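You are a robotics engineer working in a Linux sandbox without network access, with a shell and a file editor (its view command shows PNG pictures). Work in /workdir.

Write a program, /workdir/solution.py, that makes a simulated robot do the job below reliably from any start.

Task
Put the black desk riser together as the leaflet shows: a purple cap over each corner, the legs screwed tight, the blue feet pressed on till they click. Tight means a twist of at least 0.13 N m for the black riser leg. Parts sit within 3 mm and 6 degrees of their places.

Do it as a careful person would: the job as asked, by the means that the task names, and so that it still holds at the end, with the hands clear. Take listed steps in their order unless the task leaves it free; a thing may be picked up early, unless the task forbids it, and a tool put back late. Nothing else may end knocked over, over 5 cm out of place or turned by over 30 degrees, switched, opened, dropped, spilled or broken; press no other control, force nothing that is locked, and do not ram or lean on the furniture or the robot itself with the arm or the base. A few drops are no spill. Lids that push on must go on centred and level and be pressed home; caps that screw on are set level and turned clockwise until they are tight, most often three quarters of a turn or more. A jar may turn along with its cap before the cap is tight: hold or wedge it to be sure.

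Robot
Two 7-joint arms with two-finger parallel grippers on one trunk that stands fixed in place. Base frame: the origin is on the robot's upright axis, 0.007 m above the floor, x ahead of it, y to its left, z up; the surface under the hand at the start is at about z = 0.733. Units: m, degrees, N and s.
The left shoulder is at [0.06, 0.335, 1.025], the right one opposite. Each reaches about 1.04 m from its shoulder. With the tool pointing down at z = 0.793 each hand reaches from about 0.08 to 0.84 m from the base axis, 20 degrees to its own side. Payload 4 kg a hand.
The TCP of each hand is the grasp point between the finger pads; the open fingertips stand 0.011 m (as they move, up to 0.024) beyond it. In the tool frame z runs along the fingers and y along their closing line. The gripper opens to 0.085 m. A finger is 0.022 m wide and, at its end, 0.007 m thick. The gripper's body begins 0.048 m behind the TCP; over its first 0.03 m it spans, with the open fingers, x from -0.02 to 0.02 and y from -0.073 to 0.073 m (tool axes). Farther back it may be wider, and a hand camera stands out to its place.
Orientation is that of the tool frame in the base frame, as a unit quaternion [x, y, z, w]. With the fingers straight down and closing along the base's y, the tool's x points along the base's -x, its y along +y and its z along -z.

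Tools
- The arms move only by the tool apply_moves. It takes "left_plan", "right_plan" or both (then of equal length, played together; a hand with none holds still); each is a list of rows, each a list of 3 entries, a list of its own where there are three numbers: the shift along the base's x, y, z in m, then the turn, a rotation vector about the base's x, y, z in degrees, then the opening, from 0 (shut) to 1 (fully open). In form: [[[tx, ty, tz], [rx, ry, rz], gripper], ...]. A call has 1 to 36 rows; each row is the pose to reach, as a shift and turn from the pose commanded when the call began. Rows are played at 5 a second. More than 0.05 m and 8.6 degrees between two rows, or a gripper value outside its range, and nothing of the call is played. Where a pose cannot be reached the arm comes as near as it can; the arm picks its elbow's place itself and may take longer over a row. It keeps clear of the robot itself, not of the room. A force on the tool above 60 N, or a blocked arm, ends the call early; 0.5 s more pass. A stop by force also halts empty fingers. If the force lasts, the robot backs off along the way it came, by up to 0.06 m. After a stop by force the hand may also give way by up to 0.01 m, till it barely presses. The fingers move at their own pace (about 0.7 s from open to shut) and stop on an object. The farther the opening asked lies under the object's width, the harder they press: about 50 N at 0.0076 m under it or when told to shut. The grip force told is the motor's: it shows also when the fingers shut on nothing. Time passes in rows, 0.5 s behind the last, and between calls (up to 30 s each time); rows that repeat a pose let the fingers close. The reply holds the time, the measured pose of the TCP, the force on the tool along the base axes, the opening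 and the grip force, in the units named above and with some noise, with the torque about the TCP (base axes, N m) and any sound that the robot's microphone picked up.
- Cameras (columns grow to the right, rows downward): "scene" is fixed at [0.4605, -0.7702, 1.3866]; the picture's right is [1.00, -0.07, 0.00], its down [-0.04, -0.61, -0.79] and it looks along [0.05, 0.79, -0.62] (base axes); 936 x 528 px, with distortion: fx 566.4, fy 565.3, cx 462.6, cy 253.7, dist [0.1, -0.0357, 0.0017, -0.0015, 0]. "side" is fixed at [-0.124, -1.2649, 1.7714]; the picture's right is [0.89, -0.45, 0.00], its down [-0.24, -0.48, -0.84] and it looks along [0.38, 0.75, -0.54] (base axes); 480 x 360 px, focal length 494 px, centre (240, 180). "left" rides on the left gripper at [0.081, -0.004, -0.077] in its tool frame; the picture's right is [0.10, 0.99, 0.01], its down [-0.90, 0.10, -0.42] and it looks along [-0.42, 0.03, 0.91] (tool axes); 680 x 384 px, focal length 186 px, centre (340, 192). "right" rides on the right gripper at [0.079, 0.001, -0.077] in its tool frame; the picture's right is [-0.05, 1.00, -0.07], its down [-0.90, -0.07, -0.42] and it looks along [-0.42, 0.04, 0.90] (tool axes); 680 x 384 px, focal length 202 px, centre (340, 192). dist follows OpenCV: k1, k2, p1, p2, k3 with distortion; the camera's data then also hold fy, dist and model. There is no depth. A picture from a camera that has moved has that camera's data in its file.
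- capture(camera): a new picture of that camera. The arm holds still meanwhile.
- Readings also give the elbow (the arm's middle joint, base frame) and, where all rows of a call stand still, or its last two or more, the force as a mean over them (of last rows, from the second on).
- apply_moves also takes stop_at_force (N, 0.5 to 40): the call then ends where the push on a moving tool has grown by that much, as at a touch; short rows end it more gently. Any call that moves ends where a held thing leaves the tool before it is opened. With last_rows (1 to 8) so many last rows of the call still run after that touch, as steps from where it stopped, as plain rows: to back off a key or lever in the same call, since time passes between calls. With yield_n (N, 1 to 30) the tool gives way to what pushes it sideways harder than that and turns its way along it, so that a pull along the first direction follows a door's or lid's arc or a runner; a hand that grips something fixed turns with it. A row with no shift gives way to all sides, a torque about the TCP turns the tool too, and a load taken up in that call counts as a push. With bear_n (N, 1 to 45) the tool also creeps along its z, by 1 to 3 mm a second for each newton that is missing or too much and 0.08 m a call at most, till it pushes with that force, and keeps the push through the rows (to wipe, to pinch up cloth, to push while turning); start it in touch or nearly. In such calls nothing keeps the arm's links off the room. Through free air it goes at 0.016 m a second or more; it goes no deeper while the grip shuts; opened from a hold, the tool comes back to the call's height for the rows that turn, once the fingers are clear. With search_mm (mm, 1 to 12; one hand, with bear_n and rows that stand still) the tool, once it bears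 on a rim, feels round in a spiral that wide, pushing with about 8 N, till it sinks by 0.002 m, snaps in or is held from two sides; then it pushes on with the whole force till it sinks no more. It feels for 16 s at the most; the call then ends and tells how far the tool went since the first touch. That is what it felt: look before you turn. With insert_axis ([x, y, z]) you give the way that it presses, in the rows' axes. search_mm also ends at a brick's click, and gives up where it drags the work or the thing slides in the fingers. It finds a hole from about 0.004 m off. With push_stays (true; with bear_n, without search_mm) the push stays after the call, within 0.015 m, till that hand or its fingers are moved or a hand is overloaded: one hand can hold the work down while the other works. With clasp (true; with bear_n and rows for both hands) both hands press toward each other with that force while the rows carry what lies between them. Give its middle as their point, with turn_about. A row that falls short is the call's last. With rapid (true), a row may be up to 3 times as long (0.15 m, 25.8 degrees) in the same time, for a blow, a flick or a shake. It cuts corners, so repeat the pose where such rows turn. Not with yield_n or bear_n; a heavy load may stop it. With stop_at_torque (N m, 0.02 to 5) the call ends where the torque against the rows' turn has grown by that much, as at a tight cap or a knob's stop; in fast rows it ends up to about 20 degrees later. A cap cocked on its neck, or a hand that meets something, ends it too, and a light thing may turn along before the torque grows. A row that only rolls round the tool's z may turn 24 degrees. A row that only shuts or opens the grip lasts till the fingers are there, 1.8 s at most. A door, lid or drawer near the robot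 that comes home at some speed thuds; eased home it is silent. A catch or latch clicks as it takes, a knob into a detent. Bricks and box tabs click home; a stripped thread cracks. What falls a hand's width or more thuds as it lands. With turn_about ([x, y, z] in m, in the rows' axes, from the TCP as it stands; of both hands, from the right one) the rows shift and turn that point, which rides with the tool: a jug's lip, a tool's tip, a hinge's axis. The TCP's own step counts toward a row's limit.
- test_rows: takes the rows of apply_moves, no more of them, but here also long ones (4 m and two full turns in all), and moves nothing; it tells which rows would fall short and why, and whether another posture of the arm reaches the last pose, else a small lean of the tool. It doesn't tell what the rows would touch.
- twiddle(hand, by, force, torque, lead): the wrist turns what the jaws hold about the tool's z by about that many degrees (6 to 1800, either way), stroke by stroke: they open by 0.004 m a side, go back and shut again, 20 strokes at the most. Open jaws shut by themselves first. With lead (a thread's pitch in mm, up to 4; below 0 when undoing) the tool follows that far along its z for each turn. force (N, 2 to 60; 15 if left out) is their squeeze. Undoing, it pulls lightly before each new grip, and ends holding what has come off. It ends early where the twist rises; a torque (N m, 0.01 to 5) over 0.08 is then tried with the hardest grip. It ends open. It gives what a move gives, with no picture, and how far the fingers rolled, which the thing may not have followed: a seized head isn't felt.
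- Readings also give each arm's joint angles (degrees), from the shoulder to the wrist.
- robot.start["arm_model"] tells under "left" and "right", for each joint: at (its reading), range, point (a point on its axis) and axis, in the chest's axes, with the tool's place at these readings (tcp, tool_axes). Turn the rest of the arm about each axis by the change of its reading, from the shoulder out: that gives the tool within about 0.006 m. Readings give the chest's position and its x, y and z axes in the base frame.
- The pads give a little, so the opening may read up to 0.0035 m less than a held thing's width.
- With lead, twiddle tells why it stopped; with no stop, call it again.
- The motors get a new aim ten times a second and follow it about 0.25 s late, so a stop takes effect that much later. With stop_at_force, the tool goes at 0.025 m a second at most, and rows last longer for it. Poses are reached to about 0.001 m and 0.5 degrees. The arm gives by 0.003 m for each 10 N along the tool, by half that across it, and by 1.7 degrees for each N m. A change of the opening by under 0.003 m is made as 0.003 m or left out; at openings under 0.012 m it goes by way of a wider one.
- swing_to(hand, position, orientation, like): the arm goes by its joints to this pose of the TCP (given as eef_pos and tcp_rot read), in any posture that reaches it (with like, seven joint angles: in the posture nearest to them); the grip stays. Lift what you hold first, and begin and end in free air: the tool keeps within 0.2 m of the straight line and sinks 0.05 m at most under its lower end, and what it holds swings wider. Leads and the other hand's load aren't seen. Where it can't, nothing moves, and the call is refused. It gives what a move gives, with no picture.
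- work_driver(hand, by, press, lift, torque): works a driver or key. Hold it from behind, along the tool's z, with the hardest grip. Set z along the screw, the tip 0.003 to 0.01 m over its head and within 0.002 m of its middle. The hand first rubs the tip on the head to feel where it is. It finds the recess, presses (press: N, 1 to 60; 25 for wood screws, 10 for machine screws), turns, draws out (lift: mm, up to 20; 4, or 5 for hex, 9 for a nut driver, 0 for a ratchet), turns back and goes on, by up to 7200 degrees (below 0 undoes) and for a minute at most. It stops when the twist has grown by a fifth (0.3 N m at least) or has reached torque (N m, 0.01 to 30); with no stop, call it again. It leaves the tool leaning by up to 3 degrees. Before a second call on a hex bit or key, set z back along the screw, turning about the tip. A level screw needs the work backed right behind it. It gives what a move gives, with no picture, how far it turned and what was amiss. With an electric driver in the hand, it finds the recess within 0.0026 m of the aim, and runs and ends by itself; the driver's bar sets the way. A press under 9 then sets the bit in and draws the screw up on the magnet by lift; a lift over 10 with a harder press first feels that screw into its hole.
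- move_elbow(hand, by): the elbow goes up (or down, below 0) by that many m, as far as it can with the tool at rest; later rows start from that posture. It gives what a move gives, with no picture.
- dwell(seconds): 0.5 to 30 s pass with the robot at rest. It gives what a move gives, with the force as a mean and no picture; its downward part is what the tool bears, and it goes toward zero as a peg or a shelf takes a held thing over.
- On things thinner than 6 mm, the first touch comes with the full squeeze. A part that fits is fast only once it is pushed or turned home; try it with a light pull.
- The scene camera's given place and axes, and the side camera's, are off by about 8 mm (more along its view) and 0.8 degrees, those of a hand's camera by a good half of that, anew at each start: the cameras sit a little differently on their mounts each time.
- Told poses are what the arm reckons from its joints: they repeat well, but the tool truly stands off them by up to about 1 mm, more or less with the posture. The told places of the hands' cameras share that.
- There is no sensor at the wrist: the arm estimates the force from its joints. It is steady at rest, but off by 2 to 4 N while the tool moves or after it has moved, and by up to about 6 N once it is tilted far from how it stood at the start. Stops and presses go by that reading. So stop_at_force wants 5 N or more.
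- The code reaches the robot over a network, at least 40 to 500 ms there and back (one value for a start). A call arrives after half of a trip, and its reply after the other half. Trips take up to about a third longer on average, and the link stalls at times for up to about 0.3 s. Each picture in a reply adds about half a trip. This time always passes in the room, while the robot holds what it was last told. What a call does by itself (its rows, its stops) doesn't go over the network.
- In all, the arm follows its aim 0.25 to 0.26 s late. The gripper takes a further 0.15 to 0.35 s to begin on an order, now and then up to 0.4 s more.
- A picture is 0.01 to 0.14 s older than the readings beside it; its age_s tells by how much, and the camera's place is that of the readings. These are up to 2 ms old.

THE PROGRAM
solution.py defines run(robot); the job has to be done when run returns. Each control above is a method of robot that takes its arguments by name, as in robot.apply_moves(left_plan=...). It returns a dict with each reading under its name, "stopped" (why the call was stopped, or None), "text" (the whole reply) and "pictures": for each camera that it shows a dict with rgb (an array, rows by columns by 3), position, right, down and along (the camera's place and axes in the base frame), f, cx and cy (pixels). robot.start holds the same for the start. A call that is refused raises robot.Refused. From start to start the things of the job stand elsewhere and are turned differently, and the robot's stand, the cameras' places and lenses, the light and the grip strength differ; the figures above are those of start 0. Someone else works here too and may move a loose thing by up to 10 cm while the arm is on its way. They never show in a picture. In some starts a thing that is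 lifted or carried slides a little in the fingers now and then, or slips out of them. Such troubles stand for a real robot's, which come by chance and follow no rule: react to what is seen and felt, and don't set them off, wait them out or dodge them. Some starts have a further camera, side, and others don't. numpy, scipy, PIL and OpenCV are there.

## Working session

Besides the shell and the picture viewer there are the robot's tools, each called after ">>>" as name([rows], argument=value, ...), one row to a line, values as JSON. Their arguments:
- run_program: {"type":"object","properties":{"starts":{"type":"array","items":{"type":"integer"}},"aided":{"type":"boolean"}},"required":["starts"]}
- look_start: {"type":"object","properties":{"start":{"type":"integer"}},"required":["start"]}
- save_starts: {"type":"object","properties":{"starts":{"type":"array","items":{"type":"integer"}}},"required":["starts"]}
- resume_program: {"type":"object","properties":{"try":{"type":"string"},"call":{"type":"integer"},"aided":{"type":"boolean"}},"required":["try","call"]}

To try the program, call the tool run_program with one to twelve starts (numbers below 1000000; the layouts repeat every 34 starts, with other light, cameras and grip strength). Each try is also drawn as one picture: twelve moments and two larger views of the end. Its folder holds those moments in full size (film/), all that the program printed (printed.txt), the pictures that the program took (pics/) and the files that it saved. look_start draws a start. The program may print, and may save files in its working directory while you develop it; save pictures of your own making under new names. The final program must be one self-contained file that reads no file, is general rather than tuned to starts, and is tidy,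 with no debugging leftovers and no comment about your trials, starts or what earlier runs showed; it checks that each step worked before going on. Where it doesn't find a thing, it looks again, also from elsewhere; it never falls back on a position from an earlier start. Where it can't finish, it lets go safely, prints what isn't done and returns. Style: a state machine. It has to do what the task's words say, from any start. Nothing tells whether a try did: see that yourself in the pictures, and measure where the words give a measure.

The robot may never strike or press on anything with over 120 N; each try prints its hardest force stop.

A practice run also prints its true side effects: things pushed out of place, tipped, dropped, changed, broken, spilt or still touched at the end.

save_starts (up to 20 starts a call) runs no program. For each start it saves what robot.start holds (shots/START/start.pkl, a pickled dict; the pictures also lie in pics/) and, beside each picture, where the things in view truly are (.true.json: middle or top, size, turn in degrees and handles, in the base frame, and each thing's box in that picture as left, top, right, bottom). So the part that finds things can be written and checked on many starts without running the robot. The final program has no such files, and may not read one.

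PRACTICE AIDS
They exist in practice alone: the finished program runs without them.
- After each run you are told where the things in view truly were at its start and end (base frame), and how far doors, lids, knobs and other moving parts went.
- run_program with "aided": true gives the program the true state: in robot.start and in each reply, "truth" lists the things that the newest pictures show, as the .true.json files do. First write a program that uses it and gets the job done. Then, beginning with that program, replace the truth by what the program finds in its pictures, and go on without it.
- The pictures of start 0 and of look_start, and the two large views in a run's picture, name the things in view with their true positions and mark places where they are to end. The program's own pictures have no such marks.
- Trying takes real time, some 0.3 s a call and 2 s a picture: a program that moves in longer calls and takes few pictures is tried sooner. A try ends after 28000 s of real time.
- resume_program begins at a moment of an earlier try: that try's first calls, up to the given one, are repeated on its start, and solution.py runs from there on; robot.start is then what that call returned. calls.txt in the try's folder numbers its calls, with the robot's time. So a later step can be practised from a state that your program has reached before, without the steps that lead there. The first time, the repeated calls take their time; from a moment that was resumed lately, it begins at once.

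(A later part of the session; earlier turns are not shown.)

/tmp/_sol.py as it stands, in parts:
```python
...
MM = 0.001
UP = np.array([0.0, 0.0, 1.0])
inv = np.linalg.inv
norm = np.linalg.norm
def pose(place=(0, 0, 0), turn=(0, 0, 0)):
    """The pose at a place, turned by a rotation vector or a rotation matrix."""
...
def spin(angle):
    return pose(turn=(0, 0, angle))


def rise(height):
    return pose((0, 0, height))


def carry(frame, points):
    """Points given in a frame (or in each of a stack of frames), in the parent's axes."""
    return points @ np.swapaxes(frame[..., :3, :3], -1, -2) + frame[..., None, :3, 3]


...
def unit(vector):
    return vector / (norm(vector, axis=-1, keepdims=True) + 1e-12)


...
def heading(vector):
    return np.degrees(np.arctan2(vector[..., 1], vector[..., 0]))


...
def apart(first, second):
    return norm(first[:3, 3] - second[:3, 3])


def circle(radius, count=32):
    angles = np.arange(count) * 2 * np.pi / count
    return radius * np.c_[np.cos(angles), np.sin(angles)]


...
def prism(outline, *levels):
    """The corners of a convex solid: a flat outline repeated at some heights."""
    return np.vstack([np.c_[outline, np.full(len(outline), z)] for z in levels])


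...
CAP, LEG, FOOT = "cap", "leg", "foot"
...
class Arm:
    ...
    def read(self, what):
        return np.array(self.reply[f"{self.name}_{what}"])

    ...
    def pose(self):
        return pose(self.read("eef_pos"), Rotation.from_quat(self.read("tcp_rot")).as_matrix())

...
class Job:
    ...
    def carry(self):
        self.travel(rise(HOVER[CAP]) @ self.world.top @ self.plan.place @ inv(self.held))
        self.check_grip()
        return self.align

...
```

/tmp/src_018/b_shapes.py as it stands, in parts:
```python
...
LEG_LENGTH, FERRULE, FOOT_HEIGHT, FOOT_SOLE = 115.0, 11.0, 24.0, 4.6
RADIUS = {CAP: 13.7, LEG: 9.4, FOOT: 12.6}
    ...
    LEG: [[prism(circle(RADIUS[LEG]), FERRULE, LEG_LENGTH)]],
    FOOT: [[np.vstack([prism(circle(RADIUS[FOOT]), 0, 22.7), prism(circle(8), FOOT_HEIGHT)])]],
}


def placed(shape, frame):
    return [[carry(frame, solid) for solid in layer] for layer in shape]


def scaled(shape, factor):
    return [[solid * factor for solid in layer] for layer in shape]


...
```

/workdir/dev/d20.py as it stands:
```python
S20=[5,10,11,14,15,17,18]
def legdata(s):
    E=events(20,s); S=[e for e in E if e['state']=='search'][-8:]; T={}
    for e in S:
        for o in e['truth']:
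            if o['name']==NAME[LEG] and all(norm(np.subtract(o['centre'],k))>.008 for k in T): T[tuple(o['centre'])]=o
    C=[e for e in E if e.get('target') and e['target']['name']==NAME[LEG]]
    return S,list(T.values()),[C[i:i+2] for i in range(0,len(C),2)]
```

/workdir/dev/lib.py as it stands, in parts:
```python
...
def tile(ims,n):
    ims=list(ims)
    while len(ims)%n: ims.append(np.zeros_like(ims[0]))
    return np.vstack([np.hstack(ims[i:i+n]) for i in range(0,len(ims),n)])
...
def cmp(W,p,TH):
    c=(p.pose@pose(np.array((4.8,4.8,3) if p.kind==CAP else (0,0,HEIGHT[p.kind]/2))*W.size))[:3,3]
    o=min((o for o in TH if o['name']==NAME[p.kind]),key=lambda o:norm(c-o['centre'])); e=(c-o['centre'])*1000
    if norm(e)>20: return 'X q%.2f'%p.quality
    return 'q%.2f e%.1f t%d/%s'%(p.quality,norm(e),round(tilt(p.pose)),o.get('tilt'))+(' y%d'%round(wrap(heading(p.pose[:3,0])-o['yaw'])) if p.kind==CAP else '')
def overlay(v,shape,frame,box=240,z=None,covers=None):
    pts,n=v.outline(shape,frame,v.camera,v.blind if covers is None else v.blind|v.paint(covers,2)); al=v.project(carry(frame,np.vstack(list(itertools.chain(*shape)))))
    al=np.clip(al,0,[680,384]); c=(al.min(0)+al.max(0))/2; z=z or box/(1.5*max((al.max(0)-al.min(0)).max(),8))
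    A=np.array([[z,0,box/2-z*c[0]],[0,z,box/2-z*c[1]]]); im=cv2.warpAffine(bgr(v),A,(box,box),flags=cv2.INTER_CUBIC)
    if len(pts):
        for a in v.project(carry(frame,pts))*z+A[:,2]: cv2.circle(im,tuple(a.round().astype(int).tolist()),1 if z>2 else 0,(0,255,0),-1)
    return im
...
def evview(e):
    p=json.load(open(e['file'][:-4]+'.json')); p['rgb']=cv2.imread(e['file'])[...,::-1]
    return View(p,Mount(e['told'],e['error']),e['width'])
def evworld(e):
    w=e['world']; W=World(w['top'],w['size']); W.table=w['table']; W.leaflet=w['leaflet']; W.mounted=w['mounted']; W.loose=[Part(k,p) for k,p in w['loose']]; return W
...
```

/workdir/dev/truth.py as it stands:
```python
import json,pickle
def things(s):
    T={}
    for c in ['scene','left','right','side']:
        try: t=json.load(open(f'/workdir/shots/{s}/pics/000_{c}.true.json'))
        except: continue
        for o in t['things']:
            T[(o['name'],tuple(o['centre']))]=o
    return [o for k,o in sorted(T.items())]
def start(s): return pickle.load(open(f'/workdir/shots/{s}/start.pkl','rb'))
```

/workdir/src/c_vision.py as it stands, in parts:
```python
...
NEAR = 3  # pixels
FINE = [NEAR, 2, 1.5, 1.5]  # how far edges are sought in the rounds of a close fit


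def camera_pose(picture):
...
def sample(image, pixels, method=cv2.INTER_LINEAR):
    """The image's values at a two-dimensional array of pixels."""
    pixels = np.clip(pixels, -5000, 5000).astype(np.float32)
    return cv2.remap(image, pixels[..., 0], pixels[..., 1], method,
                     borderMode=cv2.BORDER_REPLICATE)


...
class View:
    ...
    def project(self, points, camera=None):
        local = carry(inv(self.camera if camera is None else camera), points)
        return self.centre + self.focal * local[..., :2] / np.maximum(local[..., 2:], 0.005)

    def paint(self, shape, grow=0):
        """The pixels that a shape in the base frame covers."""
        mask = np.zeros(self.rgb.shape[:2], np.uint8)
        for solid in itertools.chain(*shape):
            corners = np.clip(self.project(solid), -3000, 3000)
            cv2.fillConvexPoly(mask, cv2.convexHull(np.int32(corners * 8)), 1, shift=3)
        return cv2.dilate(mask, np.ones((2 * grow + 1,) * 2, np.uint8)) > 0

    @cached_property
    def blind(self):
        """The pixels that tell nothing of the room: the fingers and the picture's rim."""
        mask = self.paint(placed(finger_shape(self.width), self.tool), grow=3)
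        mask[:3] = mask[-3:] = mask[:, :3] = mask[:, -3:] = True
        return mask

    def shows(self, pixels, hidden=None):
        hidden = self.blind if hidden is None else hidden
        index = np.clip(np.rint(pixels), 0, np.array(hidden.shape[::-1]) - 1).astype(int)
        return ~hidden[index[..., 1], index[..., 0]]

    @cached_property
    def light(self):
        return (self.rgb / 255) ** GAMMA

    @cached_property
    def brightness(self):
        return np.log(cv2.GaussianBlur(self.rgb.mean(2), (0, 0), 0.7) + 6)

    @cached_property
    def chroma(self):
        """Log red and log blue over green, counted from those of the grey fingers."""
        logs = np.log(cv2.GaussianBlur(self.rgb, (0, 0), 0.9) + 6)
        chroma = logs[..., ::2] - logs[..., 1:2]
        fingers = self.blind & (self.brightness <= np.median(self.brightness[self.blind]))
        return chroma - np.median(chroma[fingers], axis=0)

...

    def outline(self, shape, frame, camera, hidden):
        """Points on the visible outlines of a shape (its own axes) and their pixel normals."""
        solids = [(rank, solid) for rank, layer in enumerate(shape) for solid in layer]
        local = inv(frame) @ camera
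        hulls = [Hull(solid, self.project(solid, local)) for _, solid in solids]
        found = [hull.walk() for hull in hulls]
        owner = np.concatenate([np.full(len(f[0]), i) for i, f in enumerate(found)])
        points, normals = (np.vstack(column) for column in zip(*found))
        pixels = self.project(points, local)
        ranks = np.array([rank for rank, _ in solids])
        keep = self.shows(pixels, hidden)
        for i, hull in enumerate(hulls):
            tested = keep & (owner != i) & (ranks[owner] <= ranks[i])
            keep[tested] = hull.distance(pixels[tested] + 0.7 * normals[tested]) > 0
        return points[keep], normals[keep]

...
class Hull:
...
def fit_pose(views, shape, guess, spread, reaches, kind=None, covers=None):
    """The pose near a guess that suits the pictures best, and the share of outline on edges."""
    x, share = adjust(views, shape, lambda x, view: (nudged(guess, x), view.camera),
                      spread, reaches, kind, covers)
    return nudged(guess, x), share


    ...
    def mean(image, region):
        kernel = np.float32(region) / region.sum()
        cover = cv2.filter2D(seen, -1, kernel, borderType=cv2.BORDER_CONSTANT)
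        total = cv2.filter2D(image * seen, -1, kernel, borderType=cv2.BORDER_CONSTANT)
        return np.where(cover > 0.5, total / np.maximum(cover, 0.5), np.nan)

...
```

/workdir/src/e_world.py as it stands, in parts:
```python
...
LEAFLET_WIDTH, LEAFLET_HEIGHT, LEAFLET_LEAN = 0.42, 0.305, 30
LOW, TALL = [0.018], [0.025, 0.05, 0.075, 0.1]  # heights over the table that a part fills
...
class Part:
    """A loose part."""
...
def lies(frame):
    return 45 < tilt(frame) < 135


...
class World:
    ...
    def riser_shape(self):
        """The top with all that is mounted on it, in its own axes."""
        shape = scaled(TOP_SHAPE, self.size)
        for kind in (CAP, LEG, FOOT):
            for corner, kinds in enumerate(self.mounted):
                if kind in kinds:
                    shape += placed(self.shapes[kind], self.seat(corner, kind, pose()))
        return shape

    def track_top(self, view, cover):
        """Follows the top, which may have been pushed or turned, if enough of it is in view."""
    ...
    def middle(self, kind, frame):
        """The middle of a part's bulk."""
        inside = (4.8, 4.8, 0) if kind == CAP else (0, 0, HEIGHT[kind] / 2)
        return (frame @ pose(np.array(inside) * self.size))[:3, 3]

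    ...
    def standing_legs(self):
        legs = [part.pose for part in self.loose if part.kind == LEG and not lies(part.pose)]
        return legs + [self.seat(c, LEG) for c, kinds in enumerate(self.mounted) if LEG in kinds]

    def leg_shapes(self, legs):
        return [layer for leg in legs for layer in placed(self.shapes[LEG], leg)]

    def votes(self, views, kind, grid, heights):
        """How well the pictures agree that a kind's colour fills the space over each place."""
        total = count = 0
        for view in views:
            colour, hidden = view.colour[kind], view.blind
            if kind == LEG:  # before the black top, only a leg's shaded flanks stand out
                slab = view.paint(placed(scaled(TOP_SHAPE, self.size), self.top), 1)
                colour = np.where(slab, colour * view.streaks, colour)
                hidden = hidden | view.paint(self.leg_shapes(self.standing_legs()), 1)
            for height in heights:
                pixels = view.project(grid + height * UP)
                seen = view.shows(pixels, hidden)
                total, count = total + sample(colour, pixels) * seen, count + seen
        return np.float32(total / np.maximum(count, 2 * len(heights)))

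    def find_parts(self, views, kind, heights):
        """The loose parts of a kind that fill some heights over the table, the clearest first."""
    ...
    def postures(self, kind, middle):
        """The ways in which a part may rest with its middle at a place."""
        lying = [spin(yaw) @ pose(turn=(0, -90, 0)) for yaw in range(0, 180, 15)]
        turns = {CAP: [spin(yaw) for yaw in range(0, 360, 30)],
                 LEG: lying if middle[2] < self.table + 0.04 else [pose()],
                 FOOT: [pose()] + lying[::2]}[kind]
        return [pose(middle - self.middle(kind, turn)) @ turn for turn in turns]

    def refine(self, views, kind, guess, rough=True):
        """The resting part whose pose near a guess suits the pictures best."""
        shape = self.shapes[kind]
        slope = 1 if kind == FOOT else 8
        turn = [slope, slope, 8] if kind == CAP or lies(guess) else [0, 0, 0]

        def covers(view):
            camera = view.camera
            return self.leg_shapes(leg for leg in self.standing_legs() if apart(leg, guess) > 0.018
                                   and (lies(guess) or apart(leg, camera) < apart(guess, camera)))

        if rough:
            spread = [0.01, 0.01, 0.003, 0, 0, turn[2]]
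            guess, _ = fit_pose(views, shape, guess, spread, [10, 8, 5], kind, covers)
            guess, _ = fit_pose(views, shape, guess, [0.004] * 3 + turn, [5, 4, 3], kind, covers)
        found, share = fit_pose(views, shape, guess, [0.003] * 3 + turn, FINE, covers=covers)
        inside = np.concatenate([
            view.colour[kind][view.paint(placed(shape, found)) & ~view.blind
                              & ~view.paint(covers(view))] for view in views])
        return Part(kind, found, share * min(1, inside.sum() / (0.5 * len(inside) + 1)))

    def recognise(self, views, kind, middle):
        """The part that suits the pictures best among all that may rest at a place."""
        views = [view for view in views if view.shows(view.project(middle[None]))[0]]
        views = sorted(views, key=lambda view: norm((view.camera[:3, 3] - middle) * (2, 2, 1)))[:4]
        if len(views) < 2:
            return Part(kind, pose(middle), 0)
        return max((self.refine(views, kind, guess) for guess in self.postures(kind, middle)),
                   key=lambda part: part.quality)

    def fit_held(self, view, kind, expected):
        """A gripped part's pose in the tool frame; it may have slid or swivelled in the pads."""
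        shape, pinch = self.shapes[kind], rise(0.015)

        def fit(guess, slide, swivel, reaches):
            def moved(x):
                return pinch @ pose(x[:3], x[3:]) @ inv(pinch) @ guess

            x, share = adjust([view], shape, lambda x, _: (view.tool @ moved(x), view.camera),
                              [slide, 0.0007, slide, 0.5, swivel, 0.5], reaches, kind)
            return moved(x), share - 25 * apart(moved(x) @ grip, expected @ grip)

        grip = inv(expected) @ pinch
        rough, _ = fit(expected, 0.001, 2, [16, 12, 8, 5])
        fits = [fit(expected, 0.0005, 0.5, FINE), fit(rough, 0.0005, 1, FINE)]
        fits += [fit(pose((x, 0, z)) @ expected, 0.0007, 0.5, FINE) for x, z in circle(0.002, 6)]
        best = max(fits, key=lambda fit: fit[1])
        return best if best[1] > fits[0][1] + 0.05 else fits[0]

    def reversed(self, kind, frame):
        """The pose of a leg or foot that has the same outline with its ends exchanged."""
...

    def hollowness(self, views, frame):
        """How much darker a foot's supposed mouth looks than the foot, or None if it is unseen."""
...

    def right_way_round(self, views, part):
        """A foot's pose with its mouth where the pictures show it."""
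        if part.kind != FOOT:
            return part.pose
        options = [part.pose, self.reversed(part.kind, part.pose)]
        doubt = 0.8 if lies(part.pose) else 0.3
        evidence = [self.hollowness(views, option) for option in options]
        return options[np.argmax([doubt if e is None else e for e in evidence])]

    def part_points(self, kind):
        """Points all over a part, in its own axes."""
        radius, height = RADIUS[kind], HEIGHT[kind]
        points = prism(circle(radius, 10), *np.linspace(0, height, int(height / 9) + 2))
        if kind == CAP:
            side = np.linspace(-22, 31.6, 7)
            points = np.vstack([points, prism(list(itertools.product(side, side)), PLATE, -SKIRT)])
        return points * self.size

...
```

View /tmp/a.png

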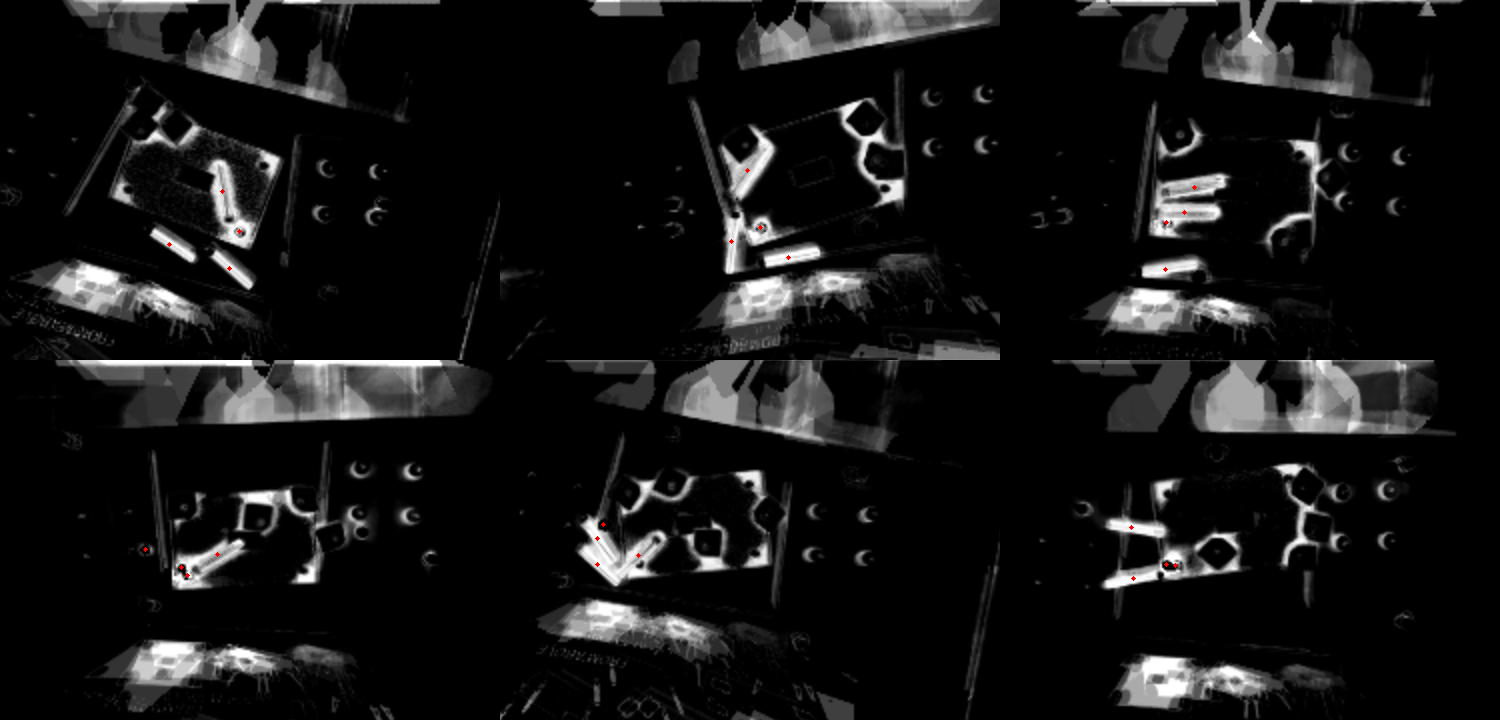

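```bash
cd /workdir && python3 - <<'E'
p='/workdir/src/c_vision.py'; s=open(p).read()
a=s.index('    @cached_property\n    def colour'); b=s.index('    def outline(')
s=s[:a]+'''    @cached_property
    def colour(self):
        """For each kind of part, how well each pixel has its colour, from 0 to 1."""
        red, blue = self.chroma[..., 0], self.chroma[..., 1]
        purple = np.clip(0.5 + (red - 0.06 * blue) / 0.08, 0, 1)
        dark = np.float32(np.percentile(self.brightness, 80)) - self.brightness
        black = np.clip((dark - 0.45) / 0.4, 0, 1) * np.clip((0.4 - blue) / 0.2, 0, 1)
        groove = cv2.morphologyEx(cv2.GaussianBlur(self.brightness, (0, 0), 0.8),
                                  cv2.MORPH_BLACKHAT, np.ones((25, 25)))
        return {CAP: purple * np.clip((blue - 0.18) / 0.2, 0, 1),
                FOOT: (1 - purple) * np.clip((blue - 0.25) / 0.2, 0, 1),
                LEG: black, STREAK: black * np.clip((groove - 0.06) / 0.2, 0, 1)}

'''+s[b:]
s=s.replace('''FINE = [NEAR, 2, 1.5, 1.5]  # how far edges are sought in the rounds of a close fit
''','''FINE = [NEAR, 2, 1.5, 1.5]  # how far edges are sought in the rounds of a close fit
STREAK = "streak"  # black and darker than both its sides, as a leg is even before the black top
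''')
open(p,'w').write(s)
p='/workdir/src/e_world.py'; s=open(p).read()
s=s.replace('''            if kind == LEG:  # before the black top, only a leg's shaded flanks stand out
''','''            if kind == LEG:
''').replace('colour * view.streaks','view.colour[STREAK]')
s=s.replace('''            spread = [0.01, 0.01, 0.003, 0, 0, turn[2]]
            guess, _ = fit_pose(views, shape, guess, spread, [10, 8, 5], kind, covers)
            guess, _ = fit_pose(views, shape, guess, [0.004] * 3 + turn, [5, 4, 3], kind, covers)
''','''            colour = STREAK if kind == LEG and lies(guess) else kind
            spread = [0.01, 0.01, 0.003, 0, 0, turn[2]]
            guess, _ = fit_pose(views, shape, guess, spread, [10, 8, 5], colour, covers)
            guess, _ = fit_pose(views, shape, guess, [0.004] * 3 + turn, [5, 4, 3], colour, covers)
''')
open(p,'w').write(s)
E
cat > /tmp/l5.py <<'E'
exec(open('/workdir/dev/lib.py').read()); exec(open('/workdir/dev/d20.py').read())
for s in [int(a) for a in sys.argv[1:]] or S20:
    S,T,C=legdata(s); V=[evview(e) for e in S]; W=evworld(S[-1]); W.loose=[]
    W.track_top(V[3],[]); W.track_top(V[7],[])
    print('==',s,[o['tilt'] for o in T])
    for h in (TALL,LOW):
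        t=time.time(); P=W.find_parts(V,LEG,h); print('  ',len(W.dbg[1]),'%.0fs'%(time.time()-t),' | '.join(cmp(W,p,T) for p in P[:7]))
        W.loose+=[p for p in P if p.quality>.5 and h is TALL]
    for pair in C:
        o=pair[0]['target']; t=time.time(); p=W.recognise([evview(e) for e in pair],LEG,np.array(o['centre'])+[.003,-.003,.001]); print('     close',cmp(W,p,[o]),'/',cmp(W,Part(LEG,W.reversed(LEG,p.pose)),[o]),'%.1fs'%(time.time()-t))
E
(python3 /tmp/l5.py 5 10 11 14 > /tmp/o1 2>&1 & python3 /tmp/l5.py 15 17 18 > /tmp/o2 2>&1; wait; cat /tmp/o1 /tmp/o2)
```

```text
== 5 [90, 90, 0, 90]
   12 1s q0.85 e1.5 t0/0 | X q0.43 | X q0.43 | X q0.43 | X q0.43 | X q0.39 | X q0.39
   12 4s q0.93 e10.7 t90/90 | q0.91 e9.9 t90/90 | q0.65 e11.2 t90/90 | X q0.62 | X q0.59 | X q0.44
     close q0.97 e11.1 t90/90 / q1.00 e0.7 t90/90 0.3s
     close q0.66 e12.8 t92/90 / q1.00 e16.2 t88/90 0.3s
     close q0.98 e10.9 t90/90 / q1.00 e0.7 t90/90 0.2s
== 10 [90, 0, 90, 90]
   12 1s q0.77 e1.7 t0/0 | X q0.50 | X q0.40 | X q0.38 | X q0.37 | X q0.35 | X q0.33
   12 4s q0.86 e12.0 t90/90 | q0.75 e11.1 t90/90 | q0.62 e17.1 t89/90 | X q0.49 | X q0.38 | X q0.34
     close q0.93 e0.4 t90/90 / q1.00 e12.1 t90/90 0.2s
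     close q0.87 e10.8 t90/90 / q1.00 e1.1 t90/90 0.2s
     close q0.97 e11.2 t90/90 / q1.00 e0.8 t90/90 0.3s
== 11 [90, 90, 90, 0]
   12 1s q0.78 e1.1 t0/0 | X q0.51 | X q0.43 | X q0.42 | X q0.27 | X q0.27 | X q0.22
   12 4s q0.87 e11.8 t90/90 | X q0.51 | X q0.51 | X q0.48 | X q0.45 | X q0.43 | X q0.41
     close q0.55 e13.4 t88/90 / X q1.00 0.2s
     close q0.95 e11.9 t88/90 / q1.00 e0.6 t92/90 0.2s
     close q0.58 e17.4 t91/90 / q1.00 e12.0 t89/90 0.2s
== 14 [0, 90, 0, 0]
   12 1s q0.96 e1.7 t0/0 | q0.51 e16.0 t0/0 | X q0.48 | X q0.37 | X q0.37 | X q0.27 | X q0.24
   12 4s q0.64 e18.0 t90/90 | q0.61 e12.0 t80/90 | X q0.60 | X q0.57 | X q0.51 | X q0.51 | X q0.50
     close q0.79 e10.4 t92/90 / q1.00 e2.3 t88/90 0.2s
== 15 [96, 96, 0, 90]
   12 1s q0.87 e1.1 t0/0 | X q0.43 | X q0.35 | X q0.35 | X q0.34 | X q0.31 | X q0.26
   12 4s q0.87 e9.8 t83/96 | X q0.61 | q0.60 e19.2 t98/96 | X q0.59 | X q0.56 | X q0.52 | X q0.51
     close q0.97 e9.7 t83/96 / q1.00 e1.0 t97/96 0.2s
     close q0.96 e10.5 t84/96 / q1.00 e0.7 t96/96 0.2s
     close q0.84 e0.9 t91/90 / q1.00 e10.7 t89/90 0.2s
== 17 [84, 0, 0, 88]
   12 1s q0.63 e7.3 t0/0 | X q0.41 | X q0.35 | X q0.32 | X q0.31 | X q0.26 | X q0.22
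   12 4s q0.91 e0.7 t85/84 | q0.90 e11.4 t92/88 | X q0.61 | X q0.53 | X q0.49 | X q0.38 | X q0.36
     close q0.94 e0.6 t85/84 / q1.00 e11.0 t95/84 0.2s
     close q0.93 e12.0 t89/88 / q1.00 e1.0 t91/88 0.2s
== 18 [90, 0, 90, 90]
   12 1s q0.95 e1.8 t0/0 | X q0.51 | X q0.35 | X q0.35 | X q0.34 | X q0.32 | X q0.31
   12 4s q0.90 e1.2 t91/90 | q0.67 e18.4 t89/90 | X q0.61 | X q0.58 | X q0.58 | X q0.49 | X q0.49
     close q0.69 e12.7 t92/90 / q1.00 e16.8 t88/90 0.3s
     close q0.96 e1.2 t91/90 / q1.00 e12.1 t89/90 0.2s
     close q0.73 e2.7 t90/90 / q1.00 e11.3 t90/90 0.2s
```

```bash
cd /workdir && cat > /tmp/l6.py <<'E'
exec(open('/workdir/dev/lib.py').read()); exec(open('/workdir/dev/d20.py').read())
ims=[];ims2=[]
for s,k in [(5,1),(11,0),(11,2),(14,0),(18,0),(18,2)]:
    S,T,C=legdata(s); W=evworld(S[-1]); W.loose=[Part(LEG,pose(np.array(o['centre'])-[0,0,57.5*W.size])) for o in T if o['tilt']<20]
    V=[evview(e) for e in C[k]]; o=C[k][0]['target']; p=W.recognise(V,LEG,np.array(o['centre'])+[.003,-.003,.001])
    ims.append(overlay(V[0],W.shapes[LEG],p.pose,250,1.7)); v=V[0]; c=v.colour[STREAK]; v.rgb=np.dstack([c*255]*3); ims2.append(overlay(v,W.shapes[LEG],p.pose,250,1.7))
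cv2.imwrite('/tmp/a.png',tile(ims+ims2,6))
E
python3 /tmp/l6.py
```

```text
(no output)
```

View /tmp/a.png

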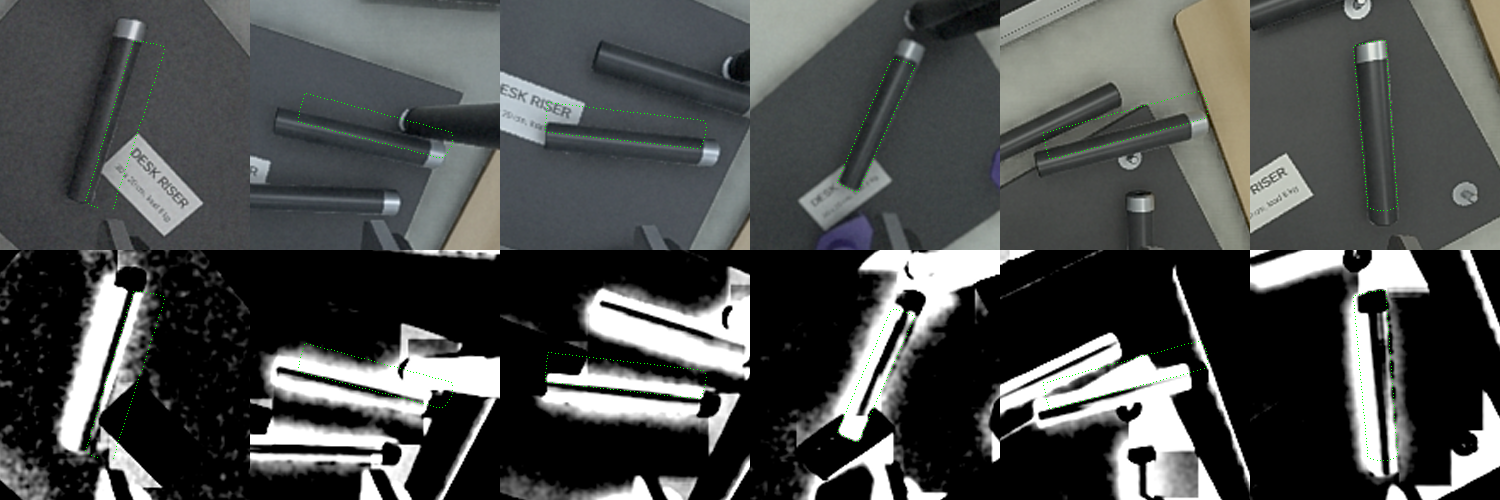

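```bash
cd /workdir && python3 - <<'E'
p='/workdir/src/b_shapes.py'; s=open(p).read()
s=s.replace('''prism(circle(8), FOOT_HEIGHT)])]],
}
''','''prism(circle(8), FOOT_HEIGHT)])]],
}
FERRULE_SHAPE = [[prism(circle(RADIUS[LEG]), 0, FERRULE)]]
''')
open(p,'w').write(s)
p='/workdir/src/c_vision.py'; s=open(p).read()
s=s.replace('''        groove = cv2.morphologyEx(cv2.GaussianBlur(self.brightness, (0, 0), 0.8),
                                  cv2.MORPH_BLACKHAT, np.ones((25, 25)))
''','''        matt = cv2.morphologyEx(self.brightness, cv2.MORPH_OPEN, np.ones((5, 5)))
        groove = cv2.morphologyEx(matt, cv2.MORPH_BLACKHAT, np.ones((25, 25)))
''')
open(p,'w').write(s)
p='/workdir/src/e_world.py'; s=open(p).read()
a=s.index('    def refine('); b=s.index('    def fit_held(')
s=s[:a]+'''    def refine(self, views, kind, guess, rough=True):
        """The resting part whose pose near a guess suits the pictures best."""
        shape = self.shapes[kind]
        ferrule = scaled(FERRULE_SHAPE, self.size) if kind == LEG and lies(guess) else []
        turn = [8, 8, 8] if kind == CAP or ferrule else [1, 1, 8] if lies(guess) else [0, 0, 0]

        def covers(view):
            camera = view.camera
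            return self.leg_shapes(leg for leg in self.standing_legs() if apart(leg, guess) > 0.018
                                   and (ferrule or apart(leg, camera) < apart(guess, camera)))

        def coloured(piece, before):
            """The share of a piece's visible pixels that have the part's colour."""
            pixels = np.concatenate([
                view.colour[kind][view.paint(placed(piece, found)) & ~view.blind
                                  & ~view.paint(covers(view) + placed(before, found))]
                for view in views])
            return pixels.sum() / (len(pixels) + 2)

        if rough:
            colour, spread = STREAK if ferrule else kind, [0.01, 0.01, 0.003, 0, 0, turn[2]]
            guess, _ = fit_pose(views, shape, guess, spread, [10, 8, 5], colour, covers)
            guess, _ = fit_pose(views, shape, guess, [0.004] * 3 + turn, [5, 4, 3], colour, covers)
        found, share = fit_pose(views, ferrule + shape, guess, [0.003] * 3 + turn, FINE,
                                covers=covers)
        if ferrule:
            share *= min(1, 1.15 - 0.5 * coloured(ferrule, shape))
        return Part(kind, found, share * min(1, coloured(shape, []) / (0.85 if ferrule else 0.5)))

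    def recognise(self, views, kind, middle):
        """The part that suits the pictures best among all that may rest at a place."""
        views = [view for view in views if view.shows(view.project(middle[None]))[0]]
        views = sorted(views, key=lambda view: norm((view.camera[:3, 3] - middle) * (2, 2, 1)))[:4]
        if len(views) < 2:
            return Part(kind, pose(middle), 0)

        def best(guesses, rough):
            return max((self.refine(views, kind, guess, rough) for guess in guesses),
                       key=lambda part: part.quality)

        part = best(self.postures(kind, middle), True)
        if kind == LEG and lies(part.pose):  # its long sides also fit its highlight or slide along
            across = unit(np.cross(UP, part.pose[:3, 2]))
            part = best([pose(MM * (aside * across + up * UP)) @ part.pose
                         for aside in range(-10, 11, 5) for up in (-6, 0, 6)], False)
            part = best([end @ rise(MM * along) for along in range(-25, 26, 5)
                         for end in (part.pose, self.reversed(LEG, part.pose))], False)
        return part

'''+s[b:]
open(p,'w').write(s)
E
sed -i "s|,'/',cmp(W,Part(LEG,W.reversed(LEG,p.pose)),\[o\])|,'rev q%.2f'%W.refine([evview(e) for e in pair],LEG,W.reversed(LEG,p.pose),False).quality|" /tmp/l5.py
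(python3 /tmp/l5.py 5 10 11 14 > /tmp/o1 2>&1 & python3 /tmp/l5.py 15 17 18 > /tmp/o2 2>&1; wait; cat /tmp/o1 /tmp/o2)
```

```text
== 5 [90, 90, 0, 90]
   12 1s q0.85 e1.5 t0/0 | X q0.43 | X q0.43 | X q0.43 | X q0.43 | X q0.39 | X q0.39
   12 12s q0.89 e0.4 t90/90 | q0.86 e1.0 t90/90 | q0.80 e3.8 t91/90 | X q0.50 | X q0.49 | X q0.48
     close q0.94 e0.8 t90/90 rev q0.89 0.7s
     close q0.75 e2.2 t89/90 rev q0.49 0.7s
     close q0.94 e0.8 t90/90 rev q0.91 0.7s
== 10 [90, 0, 90, 90]
   12 1s q0.77 e1.7 t0/0 | X q0.46 | X q0.40 | X q0.38 | X q0.35 | X q0.33 | X q0.27
   12 11s q0.83 e0.7 t89/90 | q0.81 e11.9 t90/90 | q0.81 e5.6 t90/90 | X q0.47 | X q0.40 | X q0.36
     close q0.88 e0.6 t90/90 rev q0.85 0.7s
     close q0.83 e0.9 t89/90 rev q0.52 0.7s
     close q0.93 e0.7 t90/90 rev q0.88 0.6s
== 11 [90, 90, 90, 0]
   12 1s q0.78 e1.1 t0/0 | X q0.51 | X q0.43 | X q0.42 | X q0.27 | X q0.27 | X q0.22
   12 10s q0.83 e1.6 t90/90 | q0.83 e1.4 t90/90 | X q0.44 | X q0.37 | X q0.35 | X q0.29 | X q0.29
     close q0.74 e9.6 t88/90 rev q0.44 0.6s
     close q0.91 e0.5 t91/90 rev q0.88 0.7s
     close q0.80 e1.1 t92/90 rev q0.76 0.6s
== 14 [0, 90, 0, 0]
   12 1s q0.96 e1.7 t0/0 | q0.66 e1.3 t0/0 | X q0.37 | X q0.28 | X q0.27 | X q0.26 | X q0.24
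   12 11s q0.79 e1.3 t90/90 | X q0.56 | X q0.55 | X q0.48 | X q0.47 | X q0.45 | X q0.38
     close q0.77 e10.5 t91/90 rev q0.74 0.7s
== 15 [96, 96, 0, 90]
   12 1s q0.87 e1.1 t0/0 | X q0.43 | X q0.35 | X q0.35 | X q0.34 | X q0.33 | X q0.31
   12 10s q0.90 e0.9 t96/96 | q0.87 e0.6 t96/96 | X q0.58 | X q0.51 | X q0.48 | X q0.47 | X q0.40
     close q0.94 e1.0 t97/96 rev q0.84 0.6s
     close q0.94 e0.7 t96/96 rev q0.89 0.6s
     close q0.82 e1.7 t90/90 rev q0.56 0.6s
== 17 [84, 0, 0, 88]
   12 1s q0.63 e7.3 t0/0 | X q0.41 | X q0.35 | X q0.32 | X q0.31 | X q0.26 | X q0.22
   12 11s q0.87 e1.0 t88/88 | q0.83 e0.6 t85/84 | X q0.63 | X q0.49 | X q0.42 | X q0.35 | X q0.27
     close q0.86 e0.4 t84/84 rev q0.82 0.6s
     close q0.90 e1.2 t91/88 rev q0.52 0.7s
== 18 [90, 0, 90, 90]
   12 1s q0.95 e1.8 t0/0 | X q0.51 | X q0.35 | X q0.35 | X q0.34 | X q0.32 | X q0.31
   12 11s q0.87 e1.8 t89/90 | q0.81 e2.4 t90/90 | q0.69 e0.6 t91/90 | X q0.48 | X q0.41 | X q0.40 | X q0.40
     close q0.47 e13.2 t91/90 rev q0.43 0.6s
     close q0.93 e1.3 t90/90 rev q0.87 0.6s
     close q0.80 e2.9 t90/90 rev q0.49 0.7s
```

```bash
cd /workdir && python3 - <<'E'
p='/workdir/src/e_world.py'; s=open(p).read()
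a=s.index('    def right_way_round('); b=s.index('    def part_points(')
s=s[:a]+'''    def shine(self, views, frame):
        """How much brighter a leg's supposed ferrule is along its middle than on its flanks."""
        gains = []
        for view in views:
            facing = frame @ spin(heading((inv(frame) @ view.camera)[:3, 3]))
            arc = np.roll(circle(RADIUS[LEG]), 5, axis=0)[:11]
            pixels = view.project(carry(facing, prism(arc, 3, 5, 7) * self.size))
            if view.shows(pixels).all():
                profile = sample(view.brightness, pixels.reshape(3, -1, 2)).mean(0)
                gains.append(profile.max() - profile[[0, -1]].max())
        return np.median(gains) if gains else None

    def right_way_round(self, views, part):
        """A part's pose with a foot's mouth or a leg's ferrule where the pictures show it."""
        if part.kind == FOOT:
            measure, doubt = self.hollowness, 0.8 if lies(part.pose) else 0.3
        elif part.kind == LEG and lies(part.pose):
            measure, doubt = self.shine, 0.1
        else:
            return part.pose
        options = [part.pose, self.reversed(part.kind, part.pose)]
        evidence = [measure(views, option) for option in options]
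        return options[np.argmax([doubt if e is None else e for e in evidence])]

'''+s[b:]
open(p,'w').write(s)
E
cat > /tmp/l7.py <<'E'
exec(open('/workdir/dev/lib.py').read()); exec(open('/workdir/dev/d20.py').read())
for s in S20:
    S,T,C=legdata(s); V=[evview(e) for e in S]; W=evworld(S[-1]); W.loose=[Part(LEG,pose(np.array(o['centre'])-[0,0,57.5*W.size])) for o in T if o['tilt']<20]
    for pair in C:
        o=pair[0]['target']; U=[evview(e) for e in pair]; p=W.recognise(U+V,LEG,np.array(o['centre'])+[.003,-.003,.001]); r=W.reversed(LEG,p.pose)
        print(s,cmp(W,p,[o]),'shine',np.round([[W.shine(u,f) or -9 for f in (p.pose,r)] for u in (U[:1],U[1:],V)],2).tolist(), 'rev q%.2f'%W.refine(U,LEG,r,False).quality)
E
python3 /tmp/l7.py
```

```text
5 q0.93 e0.7 t90/90 shine [[0.61, -9.0], [0.88, 0.01], [0.6, 0.0]] rev q0.90
5 q0.78 e2.7 t90/90 shine [[1.08, -9.0], [0.92, -9.0], [0.76, -9.0]] rev q0.49
5 q0.88 e0.4 t90/90 shine [[0.76, -9.0], [0.73, -9.0], [0.48, 0.0]] rev q0.92
10 q0.87 e0.5 t90/90 shine [[0.37, -9.0], [0.69, 0.0], [0.51, 0.03]] rev q0.85
10 q0.83 e0.7 t90/90 shine [[0.89, -9.0], [0.96, 0.0], [0.34, -9.0]] rev q0.52
10 q0.82 e0.7 t91/90 shine [[0.75, -9.0], [0.77, -9.0], [0.64, -9.0]] rev q0.88
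11 q0.78 e1.4 t87/90 shine [[0.62, -9.0], [0.98, 0.01], [0.62, -9.0]] rev q0.45
11 q0.88 e0.4 t91/90 shine [[0.64, -9.0], [0.79, -9.0], [0.49, -9.0]] rev q0.88
11 q0.83 e0.7 t91/90 shine [[0.81, 0.05], [1.17, 0.15], [0.78, -9.0]] rev q0.76
14 q0.79 e10.2 t91/90 shine [[-9.0, 0.69], [0.17, 0.78], [0.01, 0.48]] rev q0.74
15 q0.92 e0.9 t97/96 shine [[0.59, 0.08], [0.82, -9.0], [0.62, 0.02]] rev q0.84
15 q0.93 e0.5 t97/96 shine [[0.62, 0.01], [0.87, 0.03], [0.65, -9.0]] rev q0.88
15 q0.81 e1.6 t90/90 shine [[0.58, 0.18], [0.96, -9.0], [0.67, 0.05]] rev q0.56
17 q0.88 e0.1 t84/84 shine [[0.7, -9.0], [0.22, -9.0], [0.28, -9.0]] rev q0.82
17 q0.86 e1.2 t88/88 shine [[0.51, -9.0], [0.8, 0.0], [0.55, -9.0]] rev q0.50
18 q0.76 e2.0 t90/90 shine [[0.5600000023841858, 0.05000000074505806], [0.800000011920929, 0.47999998927116394], [0.5, 0.03999999910593033]] rev q0.63
18 q0.90 e1.3 t90/90 shine [[0.77, -9.0], [0.44, -9.0], [0.52, -9.0]] rev q0.87
18 q0.82 e2.6 t90/90 shine [[0.57, -9.0], [1.08, -9.0], [0.55, -9.0]] rev q0.49
```

```bash
cd /workdir && python3 - <<'E'
p='/workdir/src/e_world.py'; s=open(p).read()
a=s.index('    def refine('); b=s.index('    def recognise(')
s=s[:a]+'''    def shine(self, views, frame):
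        """How much brighter a leg's supposed ferrule is along its middle than on its flanks."""
        arc = prism(np.roll(circle(RADIUS[LEG]), 5, axis=0)[:11], 3, 5, 7) * self.size
        gains = []
        for view in views:
            facing = frame @ spin(heading((inv(frame) @ view.camera)[:3, 3]))
            pixels = view.project(carry(facing, arc))
            if view.shows(pixels).all():
                profile = sample(view.brightness, pixels.reshape(3, -1, 2)).mean(0)
                gains.append(profile.max() - profile[[0, -1]].max())
        return np.median(gains or 0.15)

    def refine(self, views, kind, guess, rough=True):
        """The resting part whose pose near a guess suits the pictures best."""
        shape = self.shapes[kind]
        ferrule = scaled(FERRULE_SHAPE, self.size) if kind == LEG and lies(guess) else []
        turn = [8, 8, 8] if kind == CAP or ferrule else [1, 1, 8] if lies(guess) else [0, 0, 0]

        def covers(view):
            camera = view.camera
            return self.leg_shapes(leg for leg in self.standing_legs() if apart(leg, guess) > 0.018
                                   and (ferrule or apart(leg, camera) < apart(guess, camera)))

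        if rough:
            colour, spread = STREAK if ferrule else kind, [0.01, 0.01, 0.003, 0, 0, turn[2]]
            guess, _ = fit_pose(views, shape, guess, spread, [10, 8, 5], colour, covers)
            guess, _ = fit_pose(views, shape, guess, [0.004] * 3 + turn, [5, 4, 3], colour, covers)
        found, share = fit_pose(views, ferrule + shape, guess, [0.003] * 3 + turn, FINE,
                                covers=covers)
        inside = np.concatenate([
            view.colour[kind][view.paint(placed(shape, found)) & ~view.blind
                              & ~view.paint(covers(view))] for view in views])
        coloured = inside.sum() / (len(inside) + 2)
        if ferrule:
            share *= min(1, 0.6 + 1.3 * self.shine(views, found)) * min(1, coloured / 0.85)
        return Part(kind, found, share * min(1, coloured / 0.5))

'''+s[b:]
a=s.rindex('    def shine('); b=s.index('    def part_points(')
s=s[:a]+'''    def right_way_round(self, views, part):
        """A foot's pose with its mouth where the pictures show it."""
        if part.kind != FOOT:
            return part.pose
        options = [part.pose, self.reversed(part.kind, part.pose)]
        doubt = 0.8 if lies(part.pose) else 0.3
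        evidence = [self.hollowness(views, option) for option in options]
        return options[np.argmax([doubt if e is None else e for e in evidence])]

'''+s[b:]
s=s.replace('''        for corner, kinds in enumerate(self.mounted):
            if kind in kinds:
                offset = grid''','''        along, behind, _ = np.moveaxis(carry(inv(self.leaflet), grid), -1, 0)
        score[(behind > 0.02) & (np.abs(along) < LEAFLET_WIDTH / 2 - 0.02)] = 0
        for corner, kinds in enumerate(self.mounted):
            if kind in kinds:
                offset = grid''')
open(p,'w').write(s)
E
(python3 /tmp/l5.py 5 10 11 14 > /tmp/o1 2>&1 & python3 /tmp/l5.py 15 17 18 > /tmp/o2 2>&1; wait; cat /tmp/o1 /tmp/o2 | cut -c1-110 | grep -v " 1s ")
cat > solution.py <<'E'
import numpy as np
from scipy.spatial.transform import Rotation
def show(tag, r):
    x = [l[:250] for l in r['text'].split('\n') if l and not l.startswith(('t:', 'left_', 'right_', 'chest', 'left joints allow', 'right joints allow'))]
    print(tag, r.get('t'), r['right_eef_pos'], r['right_ft_force'], r['right_torque'], r['right_width'], x)
def run(robot):
    z = Rotation.from_quat(robot.start['right_tcp_rot']).as_matrix()[:, 2]
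    d = np.array([-.22 * z[0], -.22 * z[1], -1]); d /= np.linalg.norm(d); print(z, d)
    for n in (25, 45):
        r = robot.apply_moves(right_plan=[[[0,0,0],[0,0,0],0]]*10, bear_n=n, insert_axis=d.tolist())
        show(n, r)
E
```

```text
== 5 [90, 90, 0, 90]
   12 10s q0.89 e0.4 t90/90 | q0.87 e1.1 t90/90 | q0.81 e3.1 t92/90 | X q0.56 | X q0.46 | X q0.39 | X q0.38
     close q0.94 e0.8 t90/90 rev q0.54 0.7s
     close q0.75 e2.2 t89/90 rev q0.45 0.7s
     close q0.94 e0.8 t90/90 rev q0.55 0.7s
== 10 [90, 0, 90, 90]
   12 10s q0.83 e0.3 t90/90 | q0.81 e0.8 t90/90 | q0.75 e2.5 t89/90 | X q0.38 | X q0.30
     close q0.88 e0.6 t90/90 rev q0.51 0.6s
     close q0.83 e1.0 t89/90 rev q0.48 0.6s
     close q0.93 e0.8 t90/90 rev q0.53 0.7s
== 11 [90, 90, 90, 0]
   12 9s q0.83 e2.0 t90/90 | q0.83 e1.3 t90/90 | X q0.34 | X q0.30 | X q0.25 | X q0.25 | X q0.25
     close q0.74 e9.6 t88/90 rev q0.40 0.6s
     close q0.91 e0.7 t91/90 rev q0.53 0.6s
     close q0.80 e1.2 t93/90 rev q0.57 0.6s
== 14 [0, 90, 0, 0]
   12 0s q0.96 e1.7 t0/0 | q0.66 e1.3 t0/0 | X q0.37 | X q0.36 | X q0.36 | X q0.26 | X q0.22
   12 9s q0.82 e1.3 t90/90 | q0.50 e18.0 t92/90 | X q0.49 | X q0.46 | X q0.41 | X q0.35 | X q0.34
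     close q0.76 e2.2 t89/90 rev q0.55 0.6s
== 15 [96, 96, 0, 90]
   12 9s q0.90 e0.9 t96/96 | q0.87 e0.5 t96/96 | q0.70 e15.3 t90/90 | X q0.38 | X q0.37 | X q0.37 | X q0.35
     close q0.94 e1.0 t97/96 rev q0.58 0.7s
     close q0.94 e0.7 t96/96 rev q0.55 0.6s
     close q0.82 e1.7 t90/90 rev q0.57 0.6s
== 17 [84, 0, 0, 88]
   12 11s q0.88 e0.6 t85/84 | q0.87 e1.1 t88/88 | X q0.34 | X q0.30 | X q0.27 | X q0.26
     close q0.89 e0.4 t84/84 rev q0.49 0.6s
     close q0.90 e1.2 t91/88 rev q0.48 0.6s
== 18 [90, 0, 90, 90]
   12 10s q0.85 e2.2 t88/90 | q0.81 e2.4 t90/90 | X q0.50 | X q0.44 | X q0.41 | X q0.36 | X q0.35
     close q0.81 e1.1 t90/90 rev q0.74 0.6s
     close q0.93 e1.2 t90/90 rev q0.52 0.6s
     close q0.80 e2.9 t90/90 rev q0.45 0.6s
```

>>> resume_program(try="018_start26", call=853, aided=true)

```text
start 26: the program ran to its end; ended at 1579 s after 2 calls; force stops 0; side effects: riser foot is still touched; picture: runs/021_start26/film.png
truly, at the start (base frame, m): black riser top middle [0.696, 0.07, 0.748], turned -91.0 degrees; purple corner cap middle [0.799, 0.47, 0.755], turned 16.0 degrees; purple corner cap middle [0.574, 0.449, 0.76], turned 112.0 degrees; purple corner cap middle [0.524, 0.377, 0.755], turned 176.0 degrees; purple corner cap middle [0.532, 0.208, 0.751], turned -16.0 degrees; black riser leg middle [0.78, -0.207, 0.805], turned 112.0 degrees; blue foot middle [0.552, 0.52, 0.749], turned -50.0 degrees; black riser leg middle [0.799, -0.3, 0.805], turned -56.0 degrees; blue foot middle [0.785, 0.363, 0.757], turned 84.0 degrees; black riser leg middle [0.716, -0.183, 0.805], turned 127.0 degrees; blue foot middle [0.774, -0.275, 0.758], turned -14.0 degrees; black riser leg middle [0.677, -0.293, 0.805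], turned -3.0 degrees; blue foot middle [0.548, -0.337, 0.749], turned 161.0 degrees; leg board middle [0.713, -0.239, 0.746], turned -87.0 degrees; corner cap board middle [0.698, 0.368, 0.75], turned -88.0 degrees
truly, at the end (base frame, m): black riser top middle [0.746, 0.039, 0.748], turned -114.0 degrees; purple corner cap middle [0.766, -0.112, 0.752], turned -113.0 degrees; purple corner cap middle [0.621, -0.048, 0.752], turned 156.0 degrees; purple corner cap middle [0.726, 0.191, 0.752], turned 66.0 degrees; purple corner cap middle [0.871, 0.127, 0.752], turned -24.0 degrees; black riser leg middle [0.729, 0.184, 0.811], turned 86.0 degrees; blue foot middle [0.729, 0.184, 0.863], turned -110.0 degrees; black riser leg middle [0.865, 0.124, 0.811], turned -4.0 degrees; blue foot middle [0.627, -0.046, 0.863], turned 56.0 degrees; black riser leg middle [0.763, -0.106, 0.811], turned 101.0 degrees; blue foot middle [0.865, 0.124, 0.863], turned 91.0 degrees; black riser leg middle [0.627, -0.046, 0.811], turned -15.0 degrees; blue foot middle [0.763, -0.106, 0.863], turned -132.0 degrees; riser leaflet middle [1.019, 0.039, 0.869], turned -83.0 degrees; corner cap board middle [0.698, 0.368, 0.75], turned -88.0 degrees; leg board middle [0.712, -0.259, 0.746], turned -94.0 degrees
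[ 0.49203739  0.60089208 -0.62994279] [-0.10670193 -0.13030787 -0.98571525]
25 1575.6 [0.8529, 0.1142, 0.8866] [-0.1, 1.3, 0.2] [-0.12, -0.04, -0.13] 0.026 ['stops so far: 1', 'stopped in row 10 (right hand): the arm was blocked; the commanded pose is now the measured one']
45 1578.8 [0.8542, 0.1134, 0.882] [1.0, 1.8, 1.1] [-0.3, 0.08, 0.14] 0.026 ['heard: snap', 'stops so far: 2', 'stopped in row 10 (right hand): the arm was blocked; the commanded pose is now the measured one']
```

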